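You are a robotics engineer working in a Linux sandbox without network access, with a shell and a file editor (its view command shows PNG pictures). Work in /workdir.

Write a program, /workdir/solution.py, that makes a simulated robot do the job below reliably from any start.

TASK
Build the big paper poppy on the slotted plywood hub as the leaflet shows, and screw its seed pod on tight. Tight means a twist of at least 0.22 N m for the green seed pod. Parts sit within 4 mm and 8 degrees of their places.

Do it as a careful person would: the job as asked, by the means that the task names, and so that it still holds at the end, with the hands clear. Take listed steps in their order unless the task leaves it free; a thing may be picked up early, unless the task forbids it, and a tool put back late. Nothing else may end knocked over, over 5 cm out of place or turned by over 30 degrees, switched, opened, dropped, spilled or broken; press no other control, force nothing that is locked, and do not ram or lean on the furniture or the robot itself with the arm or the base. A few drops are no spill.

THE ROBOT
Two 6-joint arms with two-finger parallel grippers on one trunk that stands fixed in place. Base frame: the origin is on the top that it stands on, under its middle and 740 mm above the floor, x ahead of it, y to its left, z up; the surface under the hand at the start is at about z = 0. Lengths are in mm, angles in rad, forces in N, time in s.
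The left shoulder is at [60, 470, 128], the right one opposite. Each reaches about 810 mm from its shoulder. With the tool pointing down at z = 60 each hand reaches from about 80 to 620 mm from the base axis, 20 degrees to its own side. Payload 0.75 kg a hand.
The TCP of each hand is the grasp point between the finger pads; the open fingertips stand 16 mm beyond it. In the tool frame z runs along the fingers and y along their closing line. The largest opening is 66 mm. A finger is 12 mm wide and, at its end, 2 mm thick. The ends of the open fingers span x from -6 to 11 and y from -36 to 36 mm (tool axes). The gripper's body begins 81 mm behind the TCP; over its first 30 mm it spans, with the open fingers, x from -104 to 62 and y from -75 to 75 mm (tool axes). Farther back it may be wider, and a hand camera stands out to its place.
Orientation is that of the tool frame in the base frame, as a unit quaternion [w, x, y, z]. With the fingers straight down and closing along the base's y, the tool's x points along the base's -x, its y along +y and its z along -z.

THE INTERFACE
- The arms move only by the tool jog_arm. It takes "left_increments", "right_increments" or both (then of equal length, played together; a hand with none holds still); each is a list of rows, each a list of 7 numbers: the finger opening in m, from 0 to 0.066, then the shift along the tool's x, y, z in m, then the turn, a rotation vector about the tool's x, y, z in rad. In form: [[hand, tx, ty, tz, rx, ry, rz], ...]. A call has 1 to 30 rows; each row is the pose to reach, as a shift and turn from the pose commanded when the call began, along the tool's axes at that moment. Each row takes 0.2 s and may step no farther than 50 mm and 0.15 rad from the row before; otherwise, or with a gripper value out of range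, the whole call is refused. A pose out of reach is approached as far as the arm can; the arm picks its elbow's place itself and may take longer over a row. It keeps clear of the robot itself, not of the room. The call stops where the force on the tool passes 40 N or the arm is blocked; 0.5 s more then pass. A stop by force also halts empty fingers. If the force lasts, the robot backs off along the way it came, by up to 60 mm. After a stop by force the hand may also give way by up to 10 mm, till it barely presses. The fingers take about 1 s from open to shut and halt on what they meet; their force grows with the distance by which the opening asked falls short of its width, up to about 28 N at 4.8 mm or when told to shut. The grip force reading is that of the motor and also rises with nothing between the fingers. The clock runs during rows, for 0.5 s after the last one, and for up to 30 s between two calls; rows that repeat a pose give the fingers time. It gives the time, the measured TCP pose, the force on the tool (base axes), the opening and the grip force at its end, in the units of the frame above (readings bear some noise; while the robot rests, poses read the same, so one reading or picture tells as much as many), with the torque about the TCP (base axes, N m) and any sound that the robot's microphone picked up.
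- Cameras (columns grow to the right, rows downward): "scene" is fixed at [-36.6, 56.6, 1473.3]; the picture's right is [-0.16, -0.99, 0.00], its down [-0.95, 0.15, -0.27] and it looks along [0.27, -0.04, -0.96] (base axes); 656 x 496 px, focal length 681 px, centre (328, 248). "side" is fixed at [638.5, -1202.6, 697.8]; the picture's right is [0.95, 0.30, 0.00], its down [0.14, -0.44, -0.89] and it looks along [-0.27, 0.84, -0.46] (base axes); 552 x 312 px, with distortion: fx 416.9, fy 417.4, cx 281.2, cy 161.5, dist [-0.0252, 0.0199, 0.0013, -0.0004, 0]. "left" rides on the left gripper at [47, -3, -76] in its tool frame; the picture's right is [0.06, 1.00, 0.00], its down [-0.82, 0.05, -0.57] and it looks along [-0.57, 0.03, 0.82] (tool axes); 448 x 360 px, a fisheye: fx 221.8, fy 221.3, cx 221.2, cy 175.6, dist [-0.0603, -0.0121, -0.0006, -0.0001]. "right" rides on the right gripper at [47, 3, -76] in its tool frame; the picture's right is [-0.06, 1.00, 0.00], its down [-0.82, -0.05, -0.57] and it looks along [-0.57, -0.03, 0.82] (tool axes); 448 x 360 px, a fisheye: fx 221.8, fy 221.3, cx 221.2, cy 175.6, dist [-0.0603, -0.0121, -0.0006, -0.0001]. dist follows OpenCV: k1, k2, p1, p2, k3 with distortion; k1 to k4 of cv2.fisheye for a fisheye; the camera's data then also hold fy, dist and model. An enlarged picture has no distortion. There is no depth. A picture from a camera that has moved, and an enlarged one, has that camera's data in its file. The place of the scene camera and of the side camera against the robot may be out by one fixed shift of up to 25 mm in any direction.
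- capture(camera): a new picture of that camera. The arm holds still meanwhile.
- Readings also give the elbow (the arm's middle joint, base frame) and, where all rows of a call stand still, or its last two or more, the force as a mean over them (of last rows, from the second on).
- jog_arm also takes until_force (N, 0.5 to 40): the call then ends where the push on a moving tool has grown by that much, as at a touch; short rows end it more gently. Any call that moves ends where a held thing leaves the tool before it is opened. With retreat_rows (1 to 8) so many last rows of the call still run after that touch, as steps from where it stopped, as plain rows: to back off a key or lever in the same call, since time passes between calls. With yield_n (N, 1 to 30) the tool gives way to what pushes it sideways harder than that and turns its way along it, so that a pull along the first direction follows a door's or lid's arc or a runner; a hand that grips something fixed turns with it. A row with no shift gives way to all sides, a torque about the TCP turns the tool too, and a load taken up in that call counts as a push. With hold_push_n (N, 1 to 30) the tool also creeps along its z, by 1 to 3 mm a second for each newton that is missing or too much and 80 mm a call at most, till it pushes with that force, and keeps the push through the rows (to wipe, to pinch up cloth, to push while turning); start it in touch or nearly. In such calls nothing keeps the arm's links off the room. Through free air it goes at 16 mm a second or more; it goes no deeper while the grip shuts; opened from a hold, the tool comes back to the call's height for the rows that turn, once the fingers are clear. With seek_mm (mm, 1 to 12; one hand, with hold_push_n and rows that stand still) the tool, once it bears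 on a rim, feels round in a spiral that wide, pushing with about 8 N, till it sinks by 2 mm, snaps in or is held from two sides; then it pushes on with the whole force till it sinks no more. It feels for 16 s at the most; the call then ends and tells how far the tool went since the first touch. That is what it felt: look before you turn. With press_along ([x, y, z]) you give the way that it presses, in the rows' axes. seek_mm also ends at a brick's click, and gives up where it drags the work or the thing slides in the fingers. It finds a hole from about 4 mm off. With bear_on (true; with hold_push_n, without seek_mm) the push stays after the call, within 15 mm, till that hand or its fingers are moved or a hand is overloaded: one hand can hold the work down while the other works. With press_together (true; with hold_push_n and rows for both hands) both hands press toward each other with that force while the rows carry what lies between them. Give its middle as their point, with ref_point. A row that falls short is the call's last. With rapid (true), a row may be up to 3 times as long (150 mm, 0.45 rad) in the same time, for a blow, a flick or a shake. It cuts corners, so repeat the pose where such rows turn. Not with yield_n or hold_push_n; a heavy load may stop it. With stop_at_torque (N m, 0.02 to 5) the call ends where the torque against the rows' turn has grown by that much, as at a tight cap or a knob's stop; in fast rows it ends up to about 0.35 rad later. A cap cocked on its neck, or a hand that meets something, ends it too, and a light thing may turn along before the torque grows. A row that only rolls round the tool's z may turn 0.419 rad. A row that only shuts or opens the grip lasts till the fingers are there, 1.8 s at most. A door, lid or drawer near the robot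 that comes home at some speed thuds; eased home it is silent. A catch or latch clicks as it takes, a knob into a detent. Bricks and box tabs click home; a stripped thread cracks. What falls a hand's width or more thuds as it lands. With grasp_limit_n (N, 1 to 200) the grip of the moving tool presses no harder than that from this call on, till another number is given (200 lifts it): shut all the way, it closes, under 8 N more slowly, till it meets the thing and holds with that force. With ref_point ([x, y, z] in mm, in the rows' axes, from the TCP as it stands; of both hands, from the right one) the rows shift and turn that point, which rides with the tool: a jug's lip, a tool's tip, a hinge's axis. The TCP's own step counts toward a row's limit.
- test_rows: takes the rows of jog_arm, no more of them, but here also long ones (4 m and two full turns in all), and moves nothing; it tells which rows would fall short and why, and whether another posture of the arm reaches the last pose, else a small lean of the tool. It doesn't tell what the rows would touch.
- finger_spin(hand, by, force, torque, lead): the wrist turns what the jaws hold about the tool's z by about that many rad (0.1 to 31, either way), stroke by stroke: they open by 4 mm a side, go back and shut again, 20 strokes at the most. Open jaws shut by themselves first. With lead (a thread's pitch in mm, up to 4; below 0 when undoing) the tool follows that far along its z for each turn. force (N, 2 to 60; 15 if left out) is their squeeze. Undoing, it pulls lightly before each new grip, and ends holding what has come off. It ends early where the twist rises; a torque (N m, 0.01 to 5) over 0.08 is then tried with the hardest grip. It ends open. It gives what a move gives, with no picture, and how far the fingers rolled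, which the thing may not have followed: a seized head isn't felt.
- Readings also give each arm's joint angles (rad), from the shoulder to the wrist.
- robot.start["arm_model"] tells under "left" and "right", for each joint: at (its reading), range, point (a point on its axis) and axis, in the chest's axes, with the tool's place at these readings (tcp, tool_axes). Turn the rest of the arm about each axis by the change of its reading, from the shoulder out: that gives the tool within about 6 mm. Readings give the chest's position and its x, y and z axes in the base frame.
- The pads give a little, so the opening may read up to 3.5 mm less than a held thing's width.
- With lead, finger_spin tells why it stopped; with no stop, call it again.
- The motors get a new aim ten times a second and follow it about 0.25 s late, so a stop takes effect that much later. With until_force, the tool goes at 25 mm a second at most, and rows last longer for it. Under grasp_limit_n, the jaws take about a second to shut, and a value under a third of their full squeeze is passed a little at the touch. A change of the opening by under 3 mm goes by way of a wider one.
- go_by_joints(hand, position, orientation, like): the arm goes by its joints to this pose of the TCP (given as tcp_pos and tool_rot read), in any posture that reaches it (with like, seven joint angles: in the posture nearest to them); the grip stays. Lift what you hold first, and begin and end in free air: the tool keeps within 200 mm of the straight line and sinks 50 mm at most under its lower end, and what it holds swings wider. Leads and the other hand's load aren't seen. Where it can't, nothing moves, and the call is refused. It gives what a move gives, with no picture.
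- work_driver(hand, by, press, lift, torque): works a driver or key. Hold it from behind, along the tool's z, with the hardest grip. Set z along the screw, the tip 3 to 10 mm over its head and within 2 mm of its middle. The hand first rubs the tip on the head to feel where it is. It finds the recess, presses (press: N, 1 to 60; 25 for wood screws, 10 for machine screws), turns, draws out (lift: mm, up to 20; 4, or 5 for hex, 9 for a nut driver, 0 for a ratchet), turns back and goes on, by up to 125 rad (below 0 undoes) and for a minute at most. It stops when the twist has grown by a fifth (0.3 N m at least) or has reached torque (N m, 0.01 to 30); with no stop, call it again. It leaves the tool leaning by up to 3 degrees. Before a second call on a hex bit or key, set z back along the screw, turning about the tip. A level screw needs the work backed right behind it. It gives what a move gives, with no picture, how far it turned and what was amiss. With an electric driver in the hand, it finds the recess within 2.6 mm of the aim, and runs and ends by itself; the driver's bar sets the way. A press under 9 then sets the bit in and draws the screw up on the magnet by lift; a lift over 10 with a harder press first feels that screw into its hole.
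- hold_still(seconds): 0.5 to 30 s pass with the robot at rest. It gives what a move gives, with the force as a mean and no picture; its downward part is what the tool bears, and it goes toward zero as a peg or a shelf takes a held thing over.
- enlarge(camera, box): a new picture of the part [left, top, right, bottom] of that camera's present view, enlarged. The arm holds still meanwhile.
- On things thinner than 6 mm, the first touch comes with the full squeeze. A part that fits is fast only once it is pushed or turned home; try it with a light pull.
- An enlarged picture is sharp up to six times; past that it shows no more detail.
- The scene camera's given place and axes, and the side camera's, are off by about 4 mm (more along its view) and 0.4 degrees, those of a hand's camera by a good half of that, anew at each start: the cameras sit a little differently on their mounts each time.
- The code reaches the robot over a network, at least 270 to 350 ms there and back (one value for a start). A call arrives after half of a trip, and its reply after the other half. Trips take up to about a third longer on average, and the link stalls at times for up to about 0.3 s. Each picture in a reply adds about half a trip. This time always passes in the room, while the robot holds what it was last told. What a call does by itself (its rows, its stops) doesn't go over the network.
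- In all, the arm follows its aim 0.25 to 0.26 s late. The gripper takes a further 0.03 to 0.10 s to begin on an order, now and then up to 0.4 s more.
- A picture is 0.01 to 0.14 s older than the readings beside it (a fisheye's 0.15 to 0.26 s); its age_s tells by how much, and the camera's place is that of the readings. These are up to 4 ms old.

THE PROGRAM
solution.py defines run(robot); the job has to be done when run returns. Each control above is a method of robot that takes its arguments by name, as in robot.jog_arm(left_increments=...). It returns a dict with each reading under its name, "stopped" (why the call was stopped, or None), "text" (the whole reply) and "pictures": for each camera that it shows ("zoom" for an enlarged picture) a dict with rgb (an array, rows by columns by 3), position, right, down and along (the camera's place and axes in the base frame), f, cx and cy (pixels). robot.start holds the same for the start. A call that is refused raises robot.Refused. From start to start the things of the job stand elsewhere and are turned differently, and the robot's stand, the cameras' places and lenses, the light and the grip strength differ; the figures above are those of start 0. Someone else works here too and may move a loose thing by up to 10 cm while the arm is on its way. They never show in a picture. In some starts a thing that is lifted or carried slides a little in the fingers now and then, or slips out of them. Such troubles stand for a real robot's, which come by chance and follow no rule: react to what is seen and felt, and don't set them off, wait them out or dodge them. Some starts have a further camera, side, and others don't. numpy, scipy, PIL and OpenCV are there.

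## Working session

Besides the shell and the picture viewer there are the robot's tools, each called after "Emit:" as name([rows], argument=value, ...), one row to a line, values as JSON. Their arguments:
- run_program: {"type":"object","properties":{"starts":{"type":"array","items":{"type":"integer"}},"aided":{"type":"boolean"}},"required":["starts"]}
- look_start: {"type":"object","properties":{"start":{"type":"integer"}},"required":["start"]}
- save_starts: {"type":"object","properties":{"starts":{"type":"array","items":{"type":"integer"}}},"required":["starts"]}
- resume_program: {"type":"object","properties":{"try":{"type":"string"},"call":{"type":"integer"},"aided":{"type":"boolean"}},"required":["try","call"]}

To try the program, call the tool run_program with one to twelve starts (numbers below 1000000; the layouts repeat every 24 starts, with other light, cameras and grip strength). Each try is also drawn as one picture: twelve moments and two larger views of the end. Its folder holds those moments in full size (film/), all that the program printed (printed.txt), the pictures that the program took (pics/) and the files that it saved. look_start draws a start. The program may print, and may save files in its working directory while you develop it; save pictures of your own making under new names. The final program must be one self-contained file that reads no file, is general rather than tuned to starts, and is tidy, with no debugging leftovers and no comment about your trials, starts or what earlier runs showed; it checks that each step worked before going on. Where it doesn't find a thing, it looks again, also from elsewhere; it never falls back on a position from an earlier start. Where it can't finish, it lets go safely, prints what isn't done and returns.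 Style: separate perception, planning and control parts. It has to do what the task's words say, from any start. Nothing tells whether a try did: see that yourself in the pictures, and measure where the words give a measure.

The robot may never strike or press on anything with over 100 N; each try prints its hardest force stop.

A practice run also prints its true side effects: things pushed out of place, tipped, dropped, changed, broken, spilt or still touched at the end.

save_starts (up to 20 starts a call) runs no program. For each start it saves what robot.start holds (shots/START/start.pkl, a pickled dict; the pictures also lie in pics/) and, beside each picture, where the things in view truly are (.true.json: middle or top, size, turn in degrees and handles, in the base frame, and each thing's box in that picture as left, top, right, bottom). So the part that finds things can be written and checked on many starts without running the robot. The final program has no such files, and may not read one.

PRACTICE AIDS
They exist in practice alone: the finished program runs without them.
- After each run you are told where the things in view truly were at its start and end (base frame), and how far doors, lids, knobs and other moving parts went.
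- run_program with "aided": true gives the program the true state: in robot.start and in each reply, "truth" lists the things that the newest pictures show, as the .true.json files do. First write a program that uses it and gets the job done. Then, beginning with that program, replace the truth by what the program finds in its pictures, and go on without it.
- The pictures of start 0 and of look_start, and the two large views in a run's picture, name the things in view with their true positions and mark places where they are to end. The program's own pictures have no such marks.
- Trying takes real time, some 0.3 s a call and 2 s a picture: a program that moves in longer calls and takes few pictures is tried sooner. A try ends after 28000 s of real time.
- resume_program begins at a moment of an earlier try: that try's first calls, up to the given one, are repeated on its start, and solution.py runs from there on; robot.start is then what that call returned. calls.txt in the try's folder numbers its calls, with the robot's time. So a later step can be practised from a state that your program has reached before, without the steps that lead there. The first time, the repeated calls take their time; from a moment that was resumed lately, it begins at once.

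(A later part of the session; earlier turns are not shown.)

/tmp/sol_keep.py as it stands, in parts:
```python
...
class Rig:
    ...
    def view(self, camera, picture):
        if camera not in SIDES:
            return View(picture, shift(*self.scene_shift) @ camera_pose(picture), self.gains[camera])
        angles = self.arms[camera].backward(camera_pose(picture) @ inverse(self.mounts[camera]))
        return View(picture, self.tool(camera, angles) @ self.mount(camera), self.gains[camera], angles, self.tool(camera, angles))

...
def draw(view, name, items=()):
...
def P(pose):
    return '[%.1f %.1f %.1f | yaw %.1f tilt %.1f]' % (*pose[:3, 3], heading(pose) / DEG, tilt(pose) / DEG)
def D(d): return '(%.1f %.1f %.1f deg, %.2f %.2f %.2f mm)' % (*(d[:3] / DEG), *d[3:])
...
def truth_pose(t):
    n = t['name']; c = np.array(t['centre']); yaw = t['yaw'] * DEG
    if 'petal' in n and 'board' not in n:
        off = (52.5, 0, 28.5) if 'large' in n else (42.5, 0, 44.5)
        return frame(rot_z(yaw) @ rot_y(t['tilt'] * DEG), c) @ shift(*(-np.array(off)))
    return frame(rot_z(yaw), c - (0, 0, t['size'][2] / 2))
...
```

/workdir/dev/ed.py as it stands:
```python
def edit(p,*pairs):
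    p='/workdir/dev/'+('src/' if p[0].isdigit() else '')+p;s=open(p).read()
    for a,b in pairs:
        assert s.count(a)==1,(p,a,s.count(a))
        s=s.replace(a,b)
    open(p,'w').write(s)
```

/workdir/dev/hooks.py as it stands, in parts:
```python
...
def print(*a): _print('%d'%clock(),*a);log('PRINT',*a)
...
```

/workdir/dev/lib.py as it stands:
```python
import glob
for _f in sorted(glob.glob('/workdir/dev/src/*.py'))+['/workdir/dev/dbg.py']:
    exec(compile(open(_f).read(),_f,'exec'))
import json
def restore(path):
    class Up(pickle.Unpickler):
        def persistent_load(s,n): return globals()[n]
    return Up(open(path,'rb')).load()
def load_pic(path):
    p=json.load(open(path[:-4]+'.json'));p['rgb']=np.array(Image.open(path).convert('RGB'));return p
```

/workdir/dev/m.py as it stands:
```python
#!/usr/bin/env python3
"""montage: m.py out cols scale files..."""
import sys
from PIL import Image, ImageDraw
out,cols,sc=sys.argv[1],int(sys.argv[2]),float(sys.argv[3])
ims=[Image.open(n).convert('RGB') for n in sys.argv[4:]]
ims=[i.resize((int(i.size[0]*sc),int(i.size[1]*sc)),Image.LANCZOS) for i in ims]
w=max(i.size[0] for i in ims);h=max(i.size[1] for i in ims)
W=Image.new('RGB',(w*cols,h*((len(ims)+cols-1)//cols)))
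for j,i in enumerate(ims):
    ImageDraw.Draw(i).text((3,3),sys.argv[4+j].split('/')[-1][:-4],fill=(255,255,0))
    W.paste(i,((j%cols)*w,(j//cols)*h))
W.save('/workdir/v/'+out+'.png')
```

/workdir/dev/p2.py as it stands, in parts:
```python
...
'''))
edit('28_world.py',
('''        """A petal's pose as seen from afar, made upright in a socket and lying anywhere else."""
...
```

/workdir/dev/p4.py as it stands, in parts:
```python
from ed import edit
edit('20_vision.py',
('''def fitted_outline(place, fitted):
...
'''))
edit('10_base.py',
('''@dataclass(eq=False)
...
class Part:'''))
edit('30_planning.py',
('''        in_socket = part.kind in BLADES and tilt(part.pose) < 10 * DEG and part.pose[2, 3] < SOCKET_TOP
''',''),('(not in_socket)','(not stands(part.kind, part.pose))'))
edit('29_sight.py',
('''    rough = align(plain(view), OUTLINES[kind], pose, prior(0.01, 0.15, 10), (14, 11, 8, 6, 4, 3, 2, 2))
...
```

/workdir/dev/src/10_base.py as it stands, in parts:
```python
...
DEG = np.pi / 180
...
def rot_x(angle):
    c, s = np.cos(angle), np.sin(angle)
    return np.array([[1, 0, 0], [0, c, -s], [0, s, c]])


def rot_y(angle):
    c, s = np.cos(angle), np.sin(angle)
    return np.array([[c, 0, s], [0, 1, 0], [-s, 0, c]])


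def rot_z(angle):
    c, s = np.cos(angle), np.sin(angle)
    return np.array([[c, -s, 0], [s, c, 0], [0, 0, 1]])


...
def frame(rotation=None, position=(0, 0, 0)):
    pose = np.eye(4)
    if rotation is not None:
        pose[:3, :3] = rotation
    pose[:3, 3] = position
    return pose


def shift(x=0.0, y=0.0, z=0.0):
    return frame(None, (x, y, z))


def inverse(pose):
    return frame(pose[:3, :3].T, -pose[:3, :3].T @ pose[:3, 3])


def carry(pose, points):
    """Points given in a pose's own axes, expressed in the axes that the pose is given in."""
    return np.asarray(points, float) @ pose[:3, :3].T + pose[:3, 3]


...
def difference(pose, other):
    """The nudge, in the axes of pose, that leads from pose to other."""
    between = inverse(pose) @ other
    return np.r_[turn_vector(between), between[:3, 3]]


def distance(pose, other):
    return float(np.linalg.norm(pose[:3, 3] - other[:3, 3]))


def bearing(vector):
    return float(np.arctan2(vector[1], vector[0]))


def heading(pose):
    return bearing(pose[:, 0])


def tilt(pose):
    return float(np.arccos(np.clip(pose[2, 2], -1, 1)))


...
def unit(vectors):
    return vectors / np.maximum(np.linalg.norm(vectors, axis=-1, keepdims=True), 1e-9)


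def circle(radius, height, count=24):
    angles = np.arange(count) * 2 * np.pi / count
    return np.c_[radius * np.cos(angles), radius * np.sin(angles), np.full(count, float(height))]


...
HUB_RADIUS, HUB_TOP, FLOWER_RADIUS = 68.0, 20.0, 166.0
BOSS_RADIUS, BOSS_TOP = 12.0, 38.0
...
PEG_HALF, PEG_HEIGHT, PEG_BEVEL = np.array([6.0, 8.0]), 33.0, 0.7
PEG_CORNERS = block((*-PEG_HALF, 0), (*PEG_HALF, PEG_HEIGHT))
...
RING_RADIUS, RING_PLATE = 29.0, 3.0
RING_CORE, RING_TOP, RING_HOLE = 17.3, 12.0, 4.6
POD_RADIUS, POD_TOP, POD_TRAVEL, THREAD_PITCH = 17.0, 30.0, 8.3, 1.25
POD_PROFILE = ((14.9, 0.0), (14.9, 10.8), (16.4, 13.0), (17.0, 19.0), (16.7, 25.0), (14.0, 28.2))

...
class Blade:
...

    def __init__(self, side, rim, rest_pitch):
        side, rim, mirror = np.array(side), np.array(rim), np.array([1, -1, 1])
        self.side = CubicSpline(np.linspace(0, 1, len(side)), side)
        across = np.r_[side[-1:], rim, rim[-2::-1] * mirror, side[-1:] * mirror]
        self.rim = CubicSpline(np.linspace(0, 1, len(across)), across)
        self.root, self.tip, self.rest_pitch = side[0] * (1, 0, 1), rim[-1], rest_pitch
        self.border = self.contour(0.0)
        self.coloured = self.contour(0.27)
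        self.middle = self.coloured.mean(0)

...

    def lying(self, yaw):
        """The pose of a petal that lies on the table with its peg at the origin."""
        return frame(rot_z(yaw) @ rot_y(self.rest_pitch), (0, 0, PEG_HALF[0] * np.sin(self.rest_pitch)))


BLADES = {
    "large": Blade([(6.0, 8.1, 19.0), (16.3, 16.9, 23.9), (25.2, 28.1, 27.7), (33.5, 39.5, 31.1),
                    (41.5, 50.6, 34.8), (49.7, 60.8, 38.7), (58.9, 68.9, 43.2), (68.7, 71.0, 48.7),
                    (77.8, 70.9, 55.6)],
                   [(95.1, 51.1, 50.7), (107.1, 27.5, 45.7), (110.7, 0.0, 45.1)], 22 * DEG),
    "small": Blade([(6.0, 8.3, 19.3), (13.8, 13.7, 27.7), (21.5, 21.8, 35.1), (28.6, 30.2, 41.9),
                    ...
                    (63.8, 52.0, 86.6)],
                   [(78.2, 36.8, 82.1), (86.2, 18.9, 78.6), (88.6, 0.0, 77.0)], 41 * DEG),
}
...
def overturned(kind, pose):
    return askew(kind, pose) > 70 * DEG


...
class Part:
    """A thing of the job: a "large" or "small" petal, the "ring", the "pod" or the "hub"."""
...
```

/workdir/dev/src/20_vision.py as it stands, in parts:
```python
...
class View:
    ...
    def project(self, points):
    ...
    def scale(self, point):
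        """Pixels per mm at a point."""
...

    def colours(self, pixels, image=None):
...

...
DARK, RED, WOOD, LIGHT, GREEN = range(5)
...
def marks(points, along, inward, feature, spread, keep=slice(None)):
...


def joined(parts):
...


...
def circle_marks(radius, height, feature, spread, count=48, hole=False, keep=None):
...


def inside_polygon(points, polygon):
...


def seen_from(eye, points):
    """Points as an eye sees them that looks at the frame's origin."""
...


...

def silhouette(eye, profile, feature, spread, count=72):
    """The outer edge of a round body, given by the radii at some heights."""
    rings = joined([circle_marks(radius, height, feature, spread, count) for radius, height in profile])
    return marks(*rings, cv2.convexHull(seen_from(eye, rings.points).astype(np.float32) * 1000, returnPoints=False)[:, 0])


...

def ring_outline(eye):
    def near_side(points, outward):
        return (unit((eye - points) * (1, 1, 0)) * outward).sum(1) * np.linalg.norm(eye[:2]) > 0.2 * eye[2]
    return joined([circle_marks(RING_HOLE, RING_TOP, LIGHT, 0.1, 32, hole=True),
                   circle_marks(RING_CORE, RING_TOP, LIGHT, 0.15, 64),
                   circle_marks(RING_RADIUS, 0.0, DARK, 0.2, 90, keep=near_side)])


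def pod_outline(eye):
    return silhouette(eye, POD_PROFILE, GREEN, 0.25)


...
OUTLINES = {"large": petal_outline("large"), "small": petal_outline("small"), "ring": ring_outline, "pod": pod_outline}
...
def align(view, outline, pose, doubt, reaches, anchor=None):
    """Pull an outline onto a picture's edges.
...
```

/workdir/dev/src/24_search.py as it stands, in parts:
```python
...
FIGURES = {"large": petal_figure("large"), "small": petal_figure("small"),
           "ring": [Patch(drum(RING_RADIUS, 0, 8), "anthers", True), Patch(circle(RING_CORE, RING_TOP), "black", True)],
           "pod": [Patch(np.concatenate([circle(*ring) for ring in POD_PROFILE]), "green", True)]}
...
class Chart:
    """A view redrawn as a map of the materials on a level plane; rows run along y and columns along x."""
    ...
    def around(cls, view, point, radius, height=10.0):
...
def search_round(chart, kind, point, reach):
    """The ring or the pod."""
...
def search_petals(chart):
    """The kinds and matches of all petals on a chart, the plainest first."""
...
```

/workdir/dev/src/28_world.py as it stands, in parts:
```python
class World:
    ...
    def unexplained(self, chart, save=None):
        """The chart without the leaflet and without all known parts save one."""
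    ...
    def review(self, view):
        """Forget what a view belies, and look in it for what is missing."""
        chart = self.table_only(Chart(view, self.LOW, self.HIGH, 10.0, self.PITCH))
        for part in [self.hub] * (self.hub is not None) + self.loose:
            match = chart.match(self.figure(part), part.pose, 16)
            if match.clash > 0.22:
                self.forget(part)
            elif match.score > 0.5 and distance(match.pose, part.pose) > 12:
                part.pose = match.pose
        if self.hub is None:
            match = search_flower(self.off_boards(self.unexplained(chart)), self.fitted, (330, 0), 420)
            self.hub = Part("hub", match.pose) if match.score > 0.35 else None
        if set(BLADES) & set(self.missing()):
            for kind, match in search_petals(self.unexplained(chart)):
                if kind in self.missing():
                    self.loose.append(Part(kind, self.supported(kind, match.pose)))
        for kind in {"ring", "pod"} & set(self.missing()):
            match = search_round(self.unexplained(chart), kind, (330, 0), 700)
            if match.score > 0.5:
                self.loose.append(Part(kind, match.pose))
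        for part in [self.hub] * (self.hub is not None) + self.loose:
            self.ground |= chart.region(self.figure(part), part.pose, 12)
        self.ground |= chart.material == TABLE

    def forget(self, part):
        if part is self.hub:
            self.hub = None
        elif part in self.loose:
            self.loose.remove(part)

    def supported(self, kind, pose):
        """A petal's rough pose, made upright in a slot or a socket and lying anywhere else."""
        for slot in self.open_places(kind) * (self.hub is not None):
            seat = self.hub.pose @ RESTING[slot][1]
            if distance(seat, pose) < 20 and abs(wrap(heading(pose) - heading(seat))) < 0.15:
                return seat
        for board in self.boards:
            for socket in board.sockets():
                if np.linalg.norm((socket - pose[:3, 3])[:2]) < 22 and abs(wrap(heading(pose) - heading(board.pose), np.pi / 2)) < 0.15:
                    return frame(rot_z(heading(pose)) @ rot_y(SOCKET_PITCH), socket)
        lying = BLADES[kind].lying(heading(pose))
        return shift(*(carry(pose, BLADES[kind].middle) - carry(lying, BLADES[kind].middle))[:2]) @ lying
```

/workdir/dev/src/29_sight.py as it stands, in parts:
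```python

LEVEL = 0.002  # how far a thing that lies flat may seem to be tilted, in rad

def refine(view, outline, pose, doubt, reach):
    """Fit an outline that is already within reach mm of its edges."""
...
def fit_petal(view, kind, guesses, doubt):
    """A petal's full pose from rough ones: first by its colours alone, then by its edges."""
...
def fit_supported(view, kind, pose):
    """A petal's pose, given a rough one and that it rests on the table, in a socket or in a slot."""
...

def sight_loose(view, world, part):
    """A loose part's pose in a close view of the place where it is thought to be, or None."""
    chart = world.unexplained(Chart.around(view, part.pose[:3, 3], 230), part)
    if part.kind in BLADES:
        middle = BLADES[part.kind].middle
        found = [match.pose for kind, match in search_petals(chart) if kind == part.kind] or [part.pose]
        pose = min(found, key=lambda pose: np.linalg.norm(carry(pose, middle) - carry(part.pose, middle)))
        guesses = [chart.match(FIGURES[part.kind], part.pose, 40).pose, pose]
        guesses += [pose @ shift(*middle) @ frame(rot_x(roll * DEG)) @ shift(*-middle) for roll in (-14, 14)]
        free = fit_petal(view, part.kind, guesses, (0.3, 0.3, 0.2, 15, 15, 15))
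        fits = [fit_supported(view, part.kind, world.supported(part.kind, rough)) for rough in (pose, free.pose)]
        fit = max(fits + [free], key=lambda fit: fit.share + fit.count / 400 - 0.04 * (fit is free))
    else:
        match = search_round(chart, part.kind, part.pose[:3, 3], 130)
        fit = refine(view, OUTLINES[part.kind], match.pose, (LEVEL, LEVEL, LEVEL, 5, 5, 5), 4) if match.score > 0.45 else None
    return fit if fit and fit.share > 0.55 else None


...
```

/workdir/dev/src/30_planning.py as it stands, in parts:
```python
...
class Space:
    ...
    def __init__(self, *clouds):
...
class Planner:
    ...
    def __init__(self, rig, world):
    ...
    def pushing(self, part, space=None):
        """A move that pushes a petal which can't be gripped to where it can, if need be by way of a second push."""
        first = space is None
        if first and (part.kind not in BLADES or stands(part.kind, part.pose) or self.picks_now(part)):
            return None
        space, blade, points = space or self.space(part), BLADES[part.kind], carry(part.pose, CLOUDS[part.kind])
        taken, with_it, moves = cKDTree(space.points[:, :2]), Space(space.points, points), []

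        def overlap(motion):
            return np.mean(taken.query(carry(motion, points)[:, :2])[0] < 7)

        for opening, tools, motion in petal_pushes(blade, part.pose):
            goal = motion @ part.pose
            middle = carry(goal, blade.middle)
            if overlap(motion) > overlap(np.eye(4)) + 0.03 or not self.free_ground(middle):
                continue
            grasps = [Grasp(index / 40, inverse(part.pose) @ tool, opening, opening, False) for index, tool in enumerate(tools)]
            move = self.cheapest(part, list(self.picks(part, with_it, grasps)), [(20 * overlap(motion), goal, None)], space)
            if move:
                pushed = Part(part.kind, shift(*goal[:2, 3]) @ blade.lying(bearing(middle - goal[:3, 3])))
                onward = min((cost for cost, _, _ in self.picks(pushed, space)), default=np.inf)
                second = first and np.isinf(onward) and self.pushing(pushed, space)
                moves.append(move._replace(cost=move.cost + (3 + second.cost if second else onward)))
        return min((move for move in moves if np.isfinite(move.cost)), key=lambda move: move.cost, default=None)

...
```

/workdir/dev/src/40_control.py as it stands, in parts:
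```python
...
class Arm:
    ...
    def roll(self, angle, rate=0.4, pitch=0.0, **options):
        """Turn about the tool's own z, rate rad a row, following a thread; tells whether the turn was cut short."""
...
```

```bash
cd /workdir/dev; cat > /tmp/e.py <<'E'
from ed import edit
edit('10_base.py',
('''    def __init__(self, side, rim, rest_pitch):''','''    def __init__(self, side, rim, rest_pitch, flipped_pitch):'''),
('''        self.root, self.tip, self.rest_pitch = side[0] * (1, 0, 1), rim[-1], rest_pitch
''','''        self.root, self.tip = side[0] * (1, 0, 1), rim[-1]
        self.rest_pitch, self.flipped_pitch = rest_pitch, flipped_pitch
'''),
('''    def lying(self, yaw):
        """The pose of a petal that lies on the table with its peg at the origin."""
        return frame(rot_z(yaw) @ rot_y(self.rest_pitch), (0, 0, PEG_HALF[0] * np.sin(self.rest_pitch)))
''','''    def lying(self, yaw, flipped=False):
        """The pose of a petal that lies on the table with its peg at the origin."""
        turn = rot_z(yaw + np.pi) @ rot_y(-self.flipped_pitch) if flipped else rot_z(yaw) @ rot_y(self.rest_pitch)
        return frame(turn, (0, 0, -(PEG_CORNERS @ turn[2]).min()))

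    def laid(self, pose, flipped=False):
        """The lying pose that covers the same ground as some other pose."""
        middle = carry(pose, self.middle)
        lying = self.lying(bearing(middle - pose[:3, 3]), flipped)
        return shift(*(middle - carry(lying, self.middle))[:2]) @ lying
'''),
("(110.7, 0.0, 45.1)], 22 * DEG)","(110.7, 0.0, 45.1)], 22 * DEG, 164 * DEG)"),
("(88.6, 0.0, 77.0)], 41 * DEG)","(88.6, 0.0, 77.0)], 41 * DEG, 141 * DEG)"))
edit('28_world.py',
('''        lying = BLADES[kind].lying(heading(pose))
        return shift(*(carry(pose, BLADES[kind].middle) - carry(lying, BLADES[kind].middle))[:2]) @ lying
''','''        return BLADES[kind].laid(pose)
'''),
('''            match = search_round(self.unexplained(chart), kind, (330, 0), 700)
            if match.score > 0.5:
                self.loose.append(Part(kind, match.pose))
''','''            pose = self.spot_round(chart, kind, (330, 0), 700)
            if pose is not None:
                self.loose.append(Part(kind, pose))
'''),
('''    def forget(self, part):''','''    def spot_round(self, chart, kind, point, reach, save=None):
        """The rough pose of the ring or the pod, on the table or else fallen into the flower; or None."""
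        match = search_round(self.unexplained(chart, save), kind, point, reach)
        if match.score > 0.5:
            return match.pose
        if self.hub is not None:
            match = chart.match(FIGURES[kind], shift(z=BOSS_TOP) @ self.hub.pose, FLOWER_RADIUS - 30)
        return match.pose if match.score > 0.5 else None

    def forget(self, part):'''))
edit('30_planning.py',
("shift(*goal[:2, 3]) @ blade.lying(bearing(middle - goal[:3, 3])))","blade.laid(goal, overturned(part.kind, goal)))"))
edit('20_vision.py',
('''def ring_outline(eye):
''','''def ring_outline(eye):
    if eye[2] < 0:
        return joined([circle_marks(RING_HOLE, 0.0, LIGHT, 0.1, 32, hole=True), circle_marks(RING_RADIUS, 0.0, DARK, 0.4, 120)])

'''))
edit('29_sight.py',
('''def sight_loose(view, world, part):
    """A loose part's pose in a close view of the place where it is thought to be, or None."""
    chart = world.unexplained(Chart.around(view, part.pose[:3, 3], 230), part)
    if part.kind in BLADES:
        middle = BLADES[part.kind].middle
        found = [match.pose for kind, match in search_petals(chart) if kind == part.kind] or [part.pose]
        pose = min(found, key=lambda pose: np.linalg.norm(carry(pose, middle) - carry(part.pose, middle)))
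        guesses = [chart.match(FIGURES[part.kind], part.pose, 40).pose, pose]
        guesses += [pose @ shift(*middle) @ frame(rot_x(roll * DEG)) @ shift(*-middle) for roll in (-14, 14)]
        free = fit_petal(view, part.kind, guesses, (0.3, 0.3, 0.2, 15, 15, 15))
        fits = [fit_supported(view, part.kind, world.supported(part.kind, rough)) for rough in (pose, free.pose)]
        fit = max(fits + [free], key=lambda fit: fit.share + fit.count / 400 - 0.04 * (fit is free))
    else:
        match = search_round(chart, part.kind, part.pose[:3, 3], 130)
        fit = refine(view, OUTLINES[part.kind], match.pose, (LEVEL, LEVEL, LEVEL, 5, 5, 5), 4) if match.score > 0.45 else None
    return fit if fit and fit.share > 0.55 else None
''','''def sight_petal(view, chart, world, part):
    """The best of a petal's fits either way up, resting as usual or leaning on something."""
    kind, blade = part.kind, BLADES[part.kind]
    found = [match.pose for other, match in search_petals(chart) if other == kind] or [part.pose]
    pose = min(found, key=lambda pose: np.linalg.norm(carry(pose, blade.middle) - carry(part.pose, blade.middle)))
    rolls = [shift(*blade.middle) @ frame(rot_x(roll * DEG)) @ shift(*-blade.middle) for roll in (0, -14, 14)]
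    doubt = (0.3, 0.3, 0.2, 15, 15, 15)
    free = fit_petal(view, kind, [chart.match(FIGURES[kind], part.pose, 40).pose] + [pose @ roll for roll in rolls], doubt)
    flipped = fit_petal(view, kind, [blade.laid(pose, True) @ roll for roll in rolls], doubt)
    fits = [(0.0, fit_supported(view, kind, world.supported(kind, rough))) for rough in (pose, free.pose)]
    fits += [(0.04, free), (0.04, fit_supported(view, kind, blade.laid(flipped.pose, True))), (0.08, flipped)]
    return max(fits, key=lambda entry: entry[1].share + entry[1].count / 400 - entry[0])[1]


def shows_its_marks(view, kind, pose):
    """Whether the face toward the camera is as it should be: the pod's dark star and the ring's anthers are on top."""
    sight = unit(carry(inverse(pose), view.pose[:3, 3]) - (0, 0, HEIGHTS[kind] / 2))
    on_top = sight[2] > 0
    points = circle(24 if kind == "ring" else 8, (HEIGHTS[kind] - 1) * on_top, 90)
    red, green, blue = view.colours(view.project(carry(pose, points))[None])[0].T
    marked = red - blue > 35 if kind == "ring" else green < red + 4
    return abs(sight[2]) < 0.35 or (marked.mean() > 0.15) == on_top


def sight_round(view, kind, pose):
    """The fit of the ring or the pod near a rough pose: standing level if it does, and else in any attitude."""
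    fit = refine(view, OUTLINES[kind], pose, (LEVEL, LEVEL, LEVEL, 5, 5, 5), 4)
    if fit.share > 0.8 and shows_its_marks(view, kind, fit.pose):
        return fit
    middle, fits = shift(z=HEIGHTS[kind] / 2), [(0.0, fit)]
    attitudes = [(180, 0)] + list(itertools.product((30, 90, 150) if kind == "pod" else (20, 45, 150), range(0, 360, 30)))
    for pitch, yaw in attitudes:
        guess = pose @ middle @ frame(rot_z(yaw * DEG) @ rot_y(pitch * DEG)) @ inverse(middle)
        slant, depth = (LEVEL, 5) if pitch == 180 else (0.3, 15)
        fits.append((0.04 if pitch == 180 else 0.08, align(view, OUTLINES[kind], guess, (slant, slant, LEVEL, depth, depth, depth), (6, 4, 3, 2, 1, 0.5, 0.5))))
    return max(fits, key=lambda entry: entry[1].share - entry[0] + shows_its_marks(view, kind, entry[1].pose))[1]


def sight_loose(view, world, part):
    """A loose part's pose in a close view of the place where it is thought to be, or None."""
    chart = Chart.around(view, part.pose[:3, 3], 230)
    if part.kind in BLADES:
        fit = sight_petal(view, world.unexplained(chart, part), world, part)
    else:
        pose = world.spot_round(chart, part.kind, part.pose[:3, 3], 130, part)
        fit = pose is not None and sight_round(view, part.kind, pose)
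    return fit if fit and fit.share > 0.55 else None
'''),
('''LEVEL = 0.002''','''HEIGHTS = {"ring": RING_TOP, "pod": POD_TOP}
LEVEL = 0.002'''))
E
PYTHONPATH=. python3 /tmp/e.py; cat > t_flip.py <<'E'
exec(open('/workdir/dev/lib.py').read())
ims=[]
for kind in ('ring','pod','small','large'):
    for k in range(4):
        v,w,part,tr=restore('/workdir/runs/038_start3/c_%s_%d.pkl'%(kind,k));v.rgb=v.rgb.astype(np.float32)
        part.pose[2,3]=0
        t0=time.time();f=sight_loose(v,w,part)
        print(kind,k,None if f is None else '%.2f/%d %s'%(f.share,f.count,P(f.pose)),'%.1fs'%(time.time()-t0))
        draw(v,'/tmp/t_%s_%d'%(kind,k),[(OUTLINES[kind],f.pose,(255,0,255))] if f else [])
for n in (136,140,145,149,154,158):
    v,w,part,tr=restore('/workdir/runs/037_start14/loose%d.pkl'%n);v.rgb=v.rgb.astype(np.float32)
    f=sight_loose(v,w,part);print(n,part.kind,None if f is None else '%.2f/%d %s'%(f.share,f.count,P(f.pose)))
E
python3 t_flip.py
```

```text
ring 0 0.88/133 [151.2 -1.4 11.3 | yaw 120.1 tilt 176.0] 0.7s
ring 1 0.89/135 [150.9 -2.0 7.9 | yaw -180.0 tilt 180.0] 0.8s
ring 2 0.95/145 [152.0 -1.8 9.6 | yaw 180.0 tilt 180.0] 0.7s
ring 3 0.73/111 [151.1 -1.0 11.9 | yaw -180.0 tilt 180.0] 0.7s
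pod 0 0.90/72 [243.3 -16.1 15.1 | yaw -79.0 tilt 89.4] 0.7s
pod 1 1.00/80 [241.1 -14.8 3.9 | yaw -59.9 tilt 89.9] 0.8s
pod 2 1.00/80 [243.8 -17.1 13.2 | yaw -74.2 tilt 89.4] 0.8s
pod 3 0.78/62 [260.1 -30.7 8.2 | yaw 123.6 tilt 86.7] 0.7s
small 0 0.88/103 [58.7 185.5 29.2 | yaw -61.1 tilt 139.3] 1.0s
small 1 0.92/109 [59.0 185.0 30.8 | yaw -62.2 tilt 140.6] 0.9s
small 2 0.90/106 [58.9 185.3 29.0 | yaw -60.2 tilt 139.6] 0.9s
small 3 0.82/99 [59.0 186.5 29.4 | yaw -60.7 tilt 141.2] 0.9s
large 0 0.94/111 [196.3 -103.9 32.7 | yaw -100.1 tilt 162.8] 0.9s
large 1 0.93/112 [196.4 -103.9 32.6 | yaw -100.1 tilt 163.4] 0.9s
large 2 0.91/109 [196.0 -104.4 33.9 | yaw -100.3 tilt 164.1] 0.9s
large 3 1.00/112 [195.5 -104.5 34.4 | yaw -101.0 tilt 164.2] 0.9s
136 small 0.99/115 [530.1 -244.7 31.8 | yaw -152.4 tilt 140.3]
140 small 1.00/117 [529.9 -244.7 30.8 | yaw -152.7 tilt 139.9]
145 small 0.96/102 [528.5 -244.2 29.9 | yaw -151.8 tilt 140.1]
149 small 0.99/114 [529.7 -244.9 30.7 | yaw -153.1 tilt 140.0]
154 small 0.92/93 [528.9 -244.7 30.3 | yaw -151.9 tilt 140.2]
158 small 0.99/115 [529.9 -244.7 31.1 | yaw -152.5 tilt 140.4]
```

```bash
cd /workdir/dev; cat > /tmp/e.py <<'E'
from ed import edit
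edit('20_vision.py',
('''def silhouette(eye, profile, feature, spread, count=72):
    """The outer edge of a round body, given by the radii at some heights."""
    rings = joined([circle_marks(radius, height, feature, spread, count) for radius, height in profile])
    return marks(*rings, cv2.convexHull(seen_from(eye, rings.points).astype(np.float32) * 1000, returnPoints=False)[:, 0])
''','''def silhouette(eye, profile, count=72):
    """Evenly spaced points on the outer edge of a convex round body, given by its radii at some heights."""
    points = np.concatenate([circle(radius, height, count) for radius, height in profile])
    flat = seen_from(eye, points)
    hull = cv2.convexHull(flat.astype(np.float32) * 1000, returnPoints=False)[:, 0]
    loop = np.r_[hull, hull[0]]
    way = np.r_[0, np.linalg.norm(np.diff(flat[loop], axis=0), axis=1).cumsum()]
    return np.transpose([np.interp(np.arange(count) / count * way[-1], way, column) for column in points[loop].T])
'''),
('''    return silhouette(eye, POD_PROFILE, GREEN, 0.25)
''','''    collar, body = silhouette(eye, POD_PROFILE[:2]), silhouette(eye, POD_PROFILE[2:])
    return joined([marks(edge, unit(np.roll(edge, -1, 0) - np.roll(edge, 1, 0)), unit(edge.mean(0) - edge), GREEN, 0.25,
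                         ~inside_polygon(seen_from(eye, edge), seen_from(eye, other)))
                   for edge, other in ((collar, body), (body, collar))])
'''))
edit('10_base.py',("((14.9, 0.0), (14.9, 10.8), (16.4, 13.0),","((14.9, 0.0), (14.9, 12.0), (15.4, 11.0), (16.4, 13.0),"))
edit('29_sight.py',
('''green < red + 4
    return abs(sight[2]) < 0.35 or''','''(green < blue + 12) & (green < red + 15)
    return abs(sight[2]) < 0.15 or'''))
E
PYTHONPATH=. python3 /tmp/e.py; python3 t_flip.py | head -8; python3 - <<'E'
exec(open('/workdir/dev/lib.py').read())
ims=[]
for k in range(4):
    v,w,part,tr=restore('/workdir/runs/038_start3/c_pod_%d.pkl'%k);u=v.project(part.pose[:3,3]);r=30*v.scale(part.pose[:3,3])
    im=Image.open('/tmp/t_pod_%d.jpg'%k);s=im.size[0]/v.size[0]
    im.crop([int(x*s) for x in (*(u-r),*(u+r))]).resize((400,400),Image.BICUBIC).save('/tmp/q%d.png'%k)
E
python3 m.py out 4 1 /tmp/q?.png
```

```text
ring 0 0.88/133 [151.2 -1.4 11.3 | yaw 120.1 tilt 176.0] 0.6s
ring 1 0.89/135 [150.9 -2.0 7.9 | yaw -180.0 tilt 180.0] 0.7s
ring 2 0.95/145 [152.0 -1.8 9.6 | yaw 180.0 tilt 180.0] 0.6s
ring 3 0.73/111 [151.1 -1.0 11.9 | yaw -180.0 tilt 180.0] 0.6s
pod 0 0.94/88 [243.0 -16.4 17.2 | yaw 108.4 tilt 90.2] 0.7s
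pod 1 0.99/93 [242.2 -15.5 13.1 | yaw 104.9 tilt 92.6] 0.7s
pod 2 1.00/94 [243.3 -17.0 16.1 | yaw -74.6 tilt 88.3] 0.8s
pod 3 0.78/70 [243.3 -15.4 16.5 | yaw -136.4 tilt 89.8] 0.8s
```

View /workdir/v/out.png

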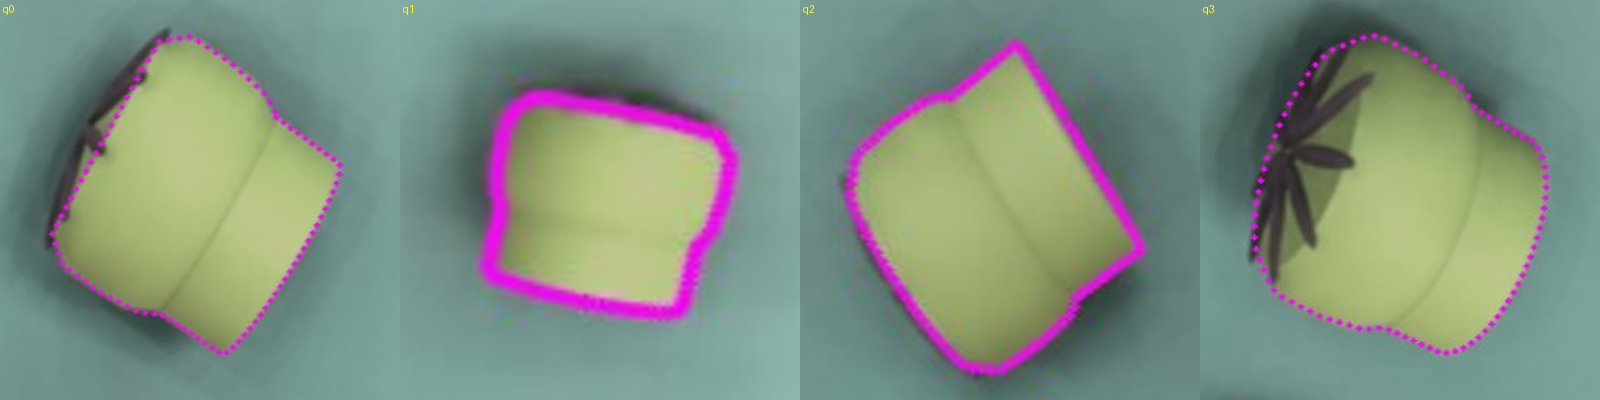

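```bash
cd /workdir/dev; cat > t_loose.py <<'E'
from lib import *
import sys
fs=sorted(sum([glob.glob(f'/workdir/runs/{r}/loose*.pkl') for r in sys.argv[2:]],[]))[int(sys.argv[1])::2]
n=0
for f in fs:
    v,w,p,tr=restore(f);v.rgb=v.rgb.astype(np.float32);t0=time.time()
    fit=sight_loose(v,w,p);c=[(truth_pose(t),t) for t in tr if p.kind in t['name'] and 'board' not in t['name']];n+=1
    if not c: print(f[-26:],'no truth',fit and fit.share);continue
    q=fit.pose if fit else p.pose
    T,t=min(c,key=lambda x:distance(x[0],q));d=difference(T,q)
    if p.kind not in BLADES: d[:3]=(0,tilt(q),0)
    bad=fit is None or fit.share<.75 or np.linalg.norm(d[:3])>7*DEG or np.linalg.norm(d[3:])>10
    if bad: print(f[-24:-4],p.kind,'None' if fit is None else 'sh %.2f/%d'%(fit.share,fit.count),D(d),'T tilt',t['tilt'],'OVER' if fit and overturned(p.kind,q) else '',flush=True)
print(n,'views')
E
(OMP_NUM_THREADS=1 timeout 560 python3 t_loose.py 0 '037_*' '036_*' > /tmp/l0.txt 2>&1 & OMP_NUM_THREADS=1 timeout 560 python3 t_loose.py 1 '037_*' '036_*' > /tmp/l1.txt 2>&1; wait); cat /tmp/l0.txt /tmp/l1.txt | sort | cut -c1-130
```

```text
/037_start3/loose075 small sh 0.96/113 (-29.0 -9.6 -2.4 deg, 9.81 -21.70 0.69 mm) T tilt 46 
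036_start14/loose001 small sh 0.99/117 (31.0 -9.9 2.3 deg, 9.22 26.80 0.59 mm) T tilt 46 
037_start14/loose114 small sh 1.00/118 (30.9 -10.2 2.4 deg, 9.74 26.36 0.41 mm) T tilt 46 
037_start14/loose131 small sh 1.00/116 (2.5 0.8 -178.9 deg, 87.76 1.47 -3.97 mm) T tilt 142 OVER
037_start14/loose136 small sh 0.99/115 (2.7 0.8 -178.9 deg, 87.43 1.70 -4.32 mm) T tilt 142 OVER
037_start14/loose140 small sh 1.00/117 (3.3 0.9 -178.7 deg, 87.94 1.54 -3.39 mm) T tilt 142 OVER
037_start14/loose145 small sh 0.96/102 (3.0 1.3 -179.3 deg, 87.75 0.45 -2.18 mm) T tilt 142 OVER
037_start14/loose149 small sh 0.99/114 (3.2 0.6 -178.4 deg, 87.79 1.61 -3.22 mm) T tilt 142 OVER
037_start14/loose154 small sh 0.92/93 (2.9 1.3 -179.3 deg, 87.60 1.14 -2.49 mm) T tilt 142 OVER
037_start14/loose158 small sh 0.99/115 (2.5 0.7 -178.8 deg, 87.73 1.57 -3.65 mm) T tilt 142 OVER
037_start15/loose012 ring None (0.0 0.0 0.0 deg, -79.72 40.65 1.83 mm) T tilt 0 
037_start15/loose017 ring sh 0.74/77 (0.0 0.0 0.0 deg, -4.57 0.42 -1.21 mm) T tilt 0 
037_start15/loose036 large sh 0.85/96 (23.8 -13.2 2.1 deg, 8.68 16.67 -8.12 mm) T tilt 27 
037_start15/loose041 large sh 0.71/71 (23.4 -12.7 1.8 deg, 8.63 15.12 -7.80 mm) T tilt 27 
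037_start16/loose019 large sh 0.96/116 (20.1 -13.0 2.9 deg, -0.62 8.14 -14.08 mm) T tilt 23 
037_start16/loose030 large sh 0.94/116 (0.7 1.8 0.2 deg, -0.72 -10.91 2.96 mm) T tilt 5 
037_start16/loose041 large sh 0.99/121 (0.2 -0.7 0.2 deg, 5.94 -10.21 2.24 mm) T tilt 22 
037_start19/loose046 large sh 0.74/77 (-0.1 -0.1 -0.2 deg, -5.07 -5.89 -0.58 mm) T tilt 22 
037_start20/loose013 small sh 0.87/105 (-7.0 -1.7 -6.8 deg, -2.18 4.78 -0.50 mm) T tilt 41 
037_start20/loose064 large sh 0.92/110 (13.4 -4.0 0.7 deg, -6.18 8.23 -6.47 mm) T tilt 25 
037_start20/loose069 large sh 0.75/79 (13.7 -4.4 0.7 deg, -4.67 8.85 -5.70 mm) T tilt 25 
037_start20/loose141 ring sh 0.75/77 (0.0 0.0 0.0 deg, 6.02 1.83 -0.25 mm) T tilt 0 
037_start21/loose058 large sh 0.84/98 (-7.0 -2.5 0.0 deg, -2.04 -2.04 -3.36 mm) T tilt 24 
037_start21/loose084 small sh 0.94/111 (-28.5 -8.9 -1.9 deg, 4.01 -21.23 -2.87 mm) T tilt 46 
037_start22/loose040 large sh 1.00/120 (23.0 -9.3 2.4 deg, 10.57 10.19 -4.20 mm) T tilt 31 
037_start23/loose009 ring sh 0.99/95 (0.0 0.0 0.0 deg, -11.32 -14.30 1.18 mm) T tilt 0 
037_start23/loose013 small sh 0.99/115 (3.9 -1.6 -4.8 deg, 30.60 -5.79 26.58 mm) T tilt 41 
037_start23/loose022 large sh 0.95/91 (-0.1 2.0 -2.3 deg, -14.54 3.06 3.10 mm) T tilt 5 
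037_start23/loose039 large sh 0.93/114 (0.2 1.4 -2.4 deg, -23.66 3.38 1.43 mm) T tilt 5 
037_start23/loose057 large sh 0.90/102 (0.3 -0.2 -2.1 deg, -18.81 -5.66 -5.71 mm) T tilt 22 
037_start23/loose074 pod sh 0.99/71 (0.0 0.0 0.0 deg, 19.98 -22.48 -0.11 mm) T tilt 0 
037_start23/loose078 large sh 0.88/99 (1.4 -0.6 -2.5 deg, 6.90 -26.39 4.72 mm) T tilt 22 
037_start23/loose093 small sh 0.97/117 (4.5 2.5 -4.2 deg, -21.77 24.51 -14.71 mm) T tilt 41 
037_start23/loose098 small sh 0.98/113 (1.9 2.1 -4.7 deg, -20.21 12.34 -13.73 mm) T tilt 41 
037_start23/loose117 small sh 0.90/100 (3.9 0.7 -5.4 deg, 26.75 38.80 4.00 mm) T tilt 5 
037_start23/loose134 small sh 0.98/113 (3.9 -1.6 -4.8 deg, 20.91 -4.03 17.85 mm) T tilt 41 
037_start23/loose153 small sh 0.99/116 (3.5 -1.0 -6.0 deg, 19.72 -18.92 17.48 mm) T tilt 41 
037_start23/loose188 pod sh 0.99/71 (0.0 0.0 0.0 deg, 21.18 -15.14 0.50 mm) T tilt 0 
037_start31/loose051 large sh 0.74/89 (0.4 -0.4 -0.0 deg, -2.49 -2.32 -2.09 mm) T tilt 22 
037_start34/loose033 large sh 0.84/96 (14.3 -6.3 1.3 deg, 4.08 11.11 -3.44 mm) T tilt 20 
037_start34/loose045 large sh 0.97/115 (-10.5 -3.1 0.5 deg, 3.87 -6.95 0.01 mm) T tilt 24 
037_start34/loose082 small sh 0.95/114 (-21.7 -5.5 -0.1 deg, 4.39 -14.01 -1.38 mm) T tilt 38 
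037_start34/loose114 small sh 0.98/118 (-21.7 -5.9 -0.3 deg, 4.72 -14.22 -1.28 mm) T tilt 38 
95 views
95 views
```

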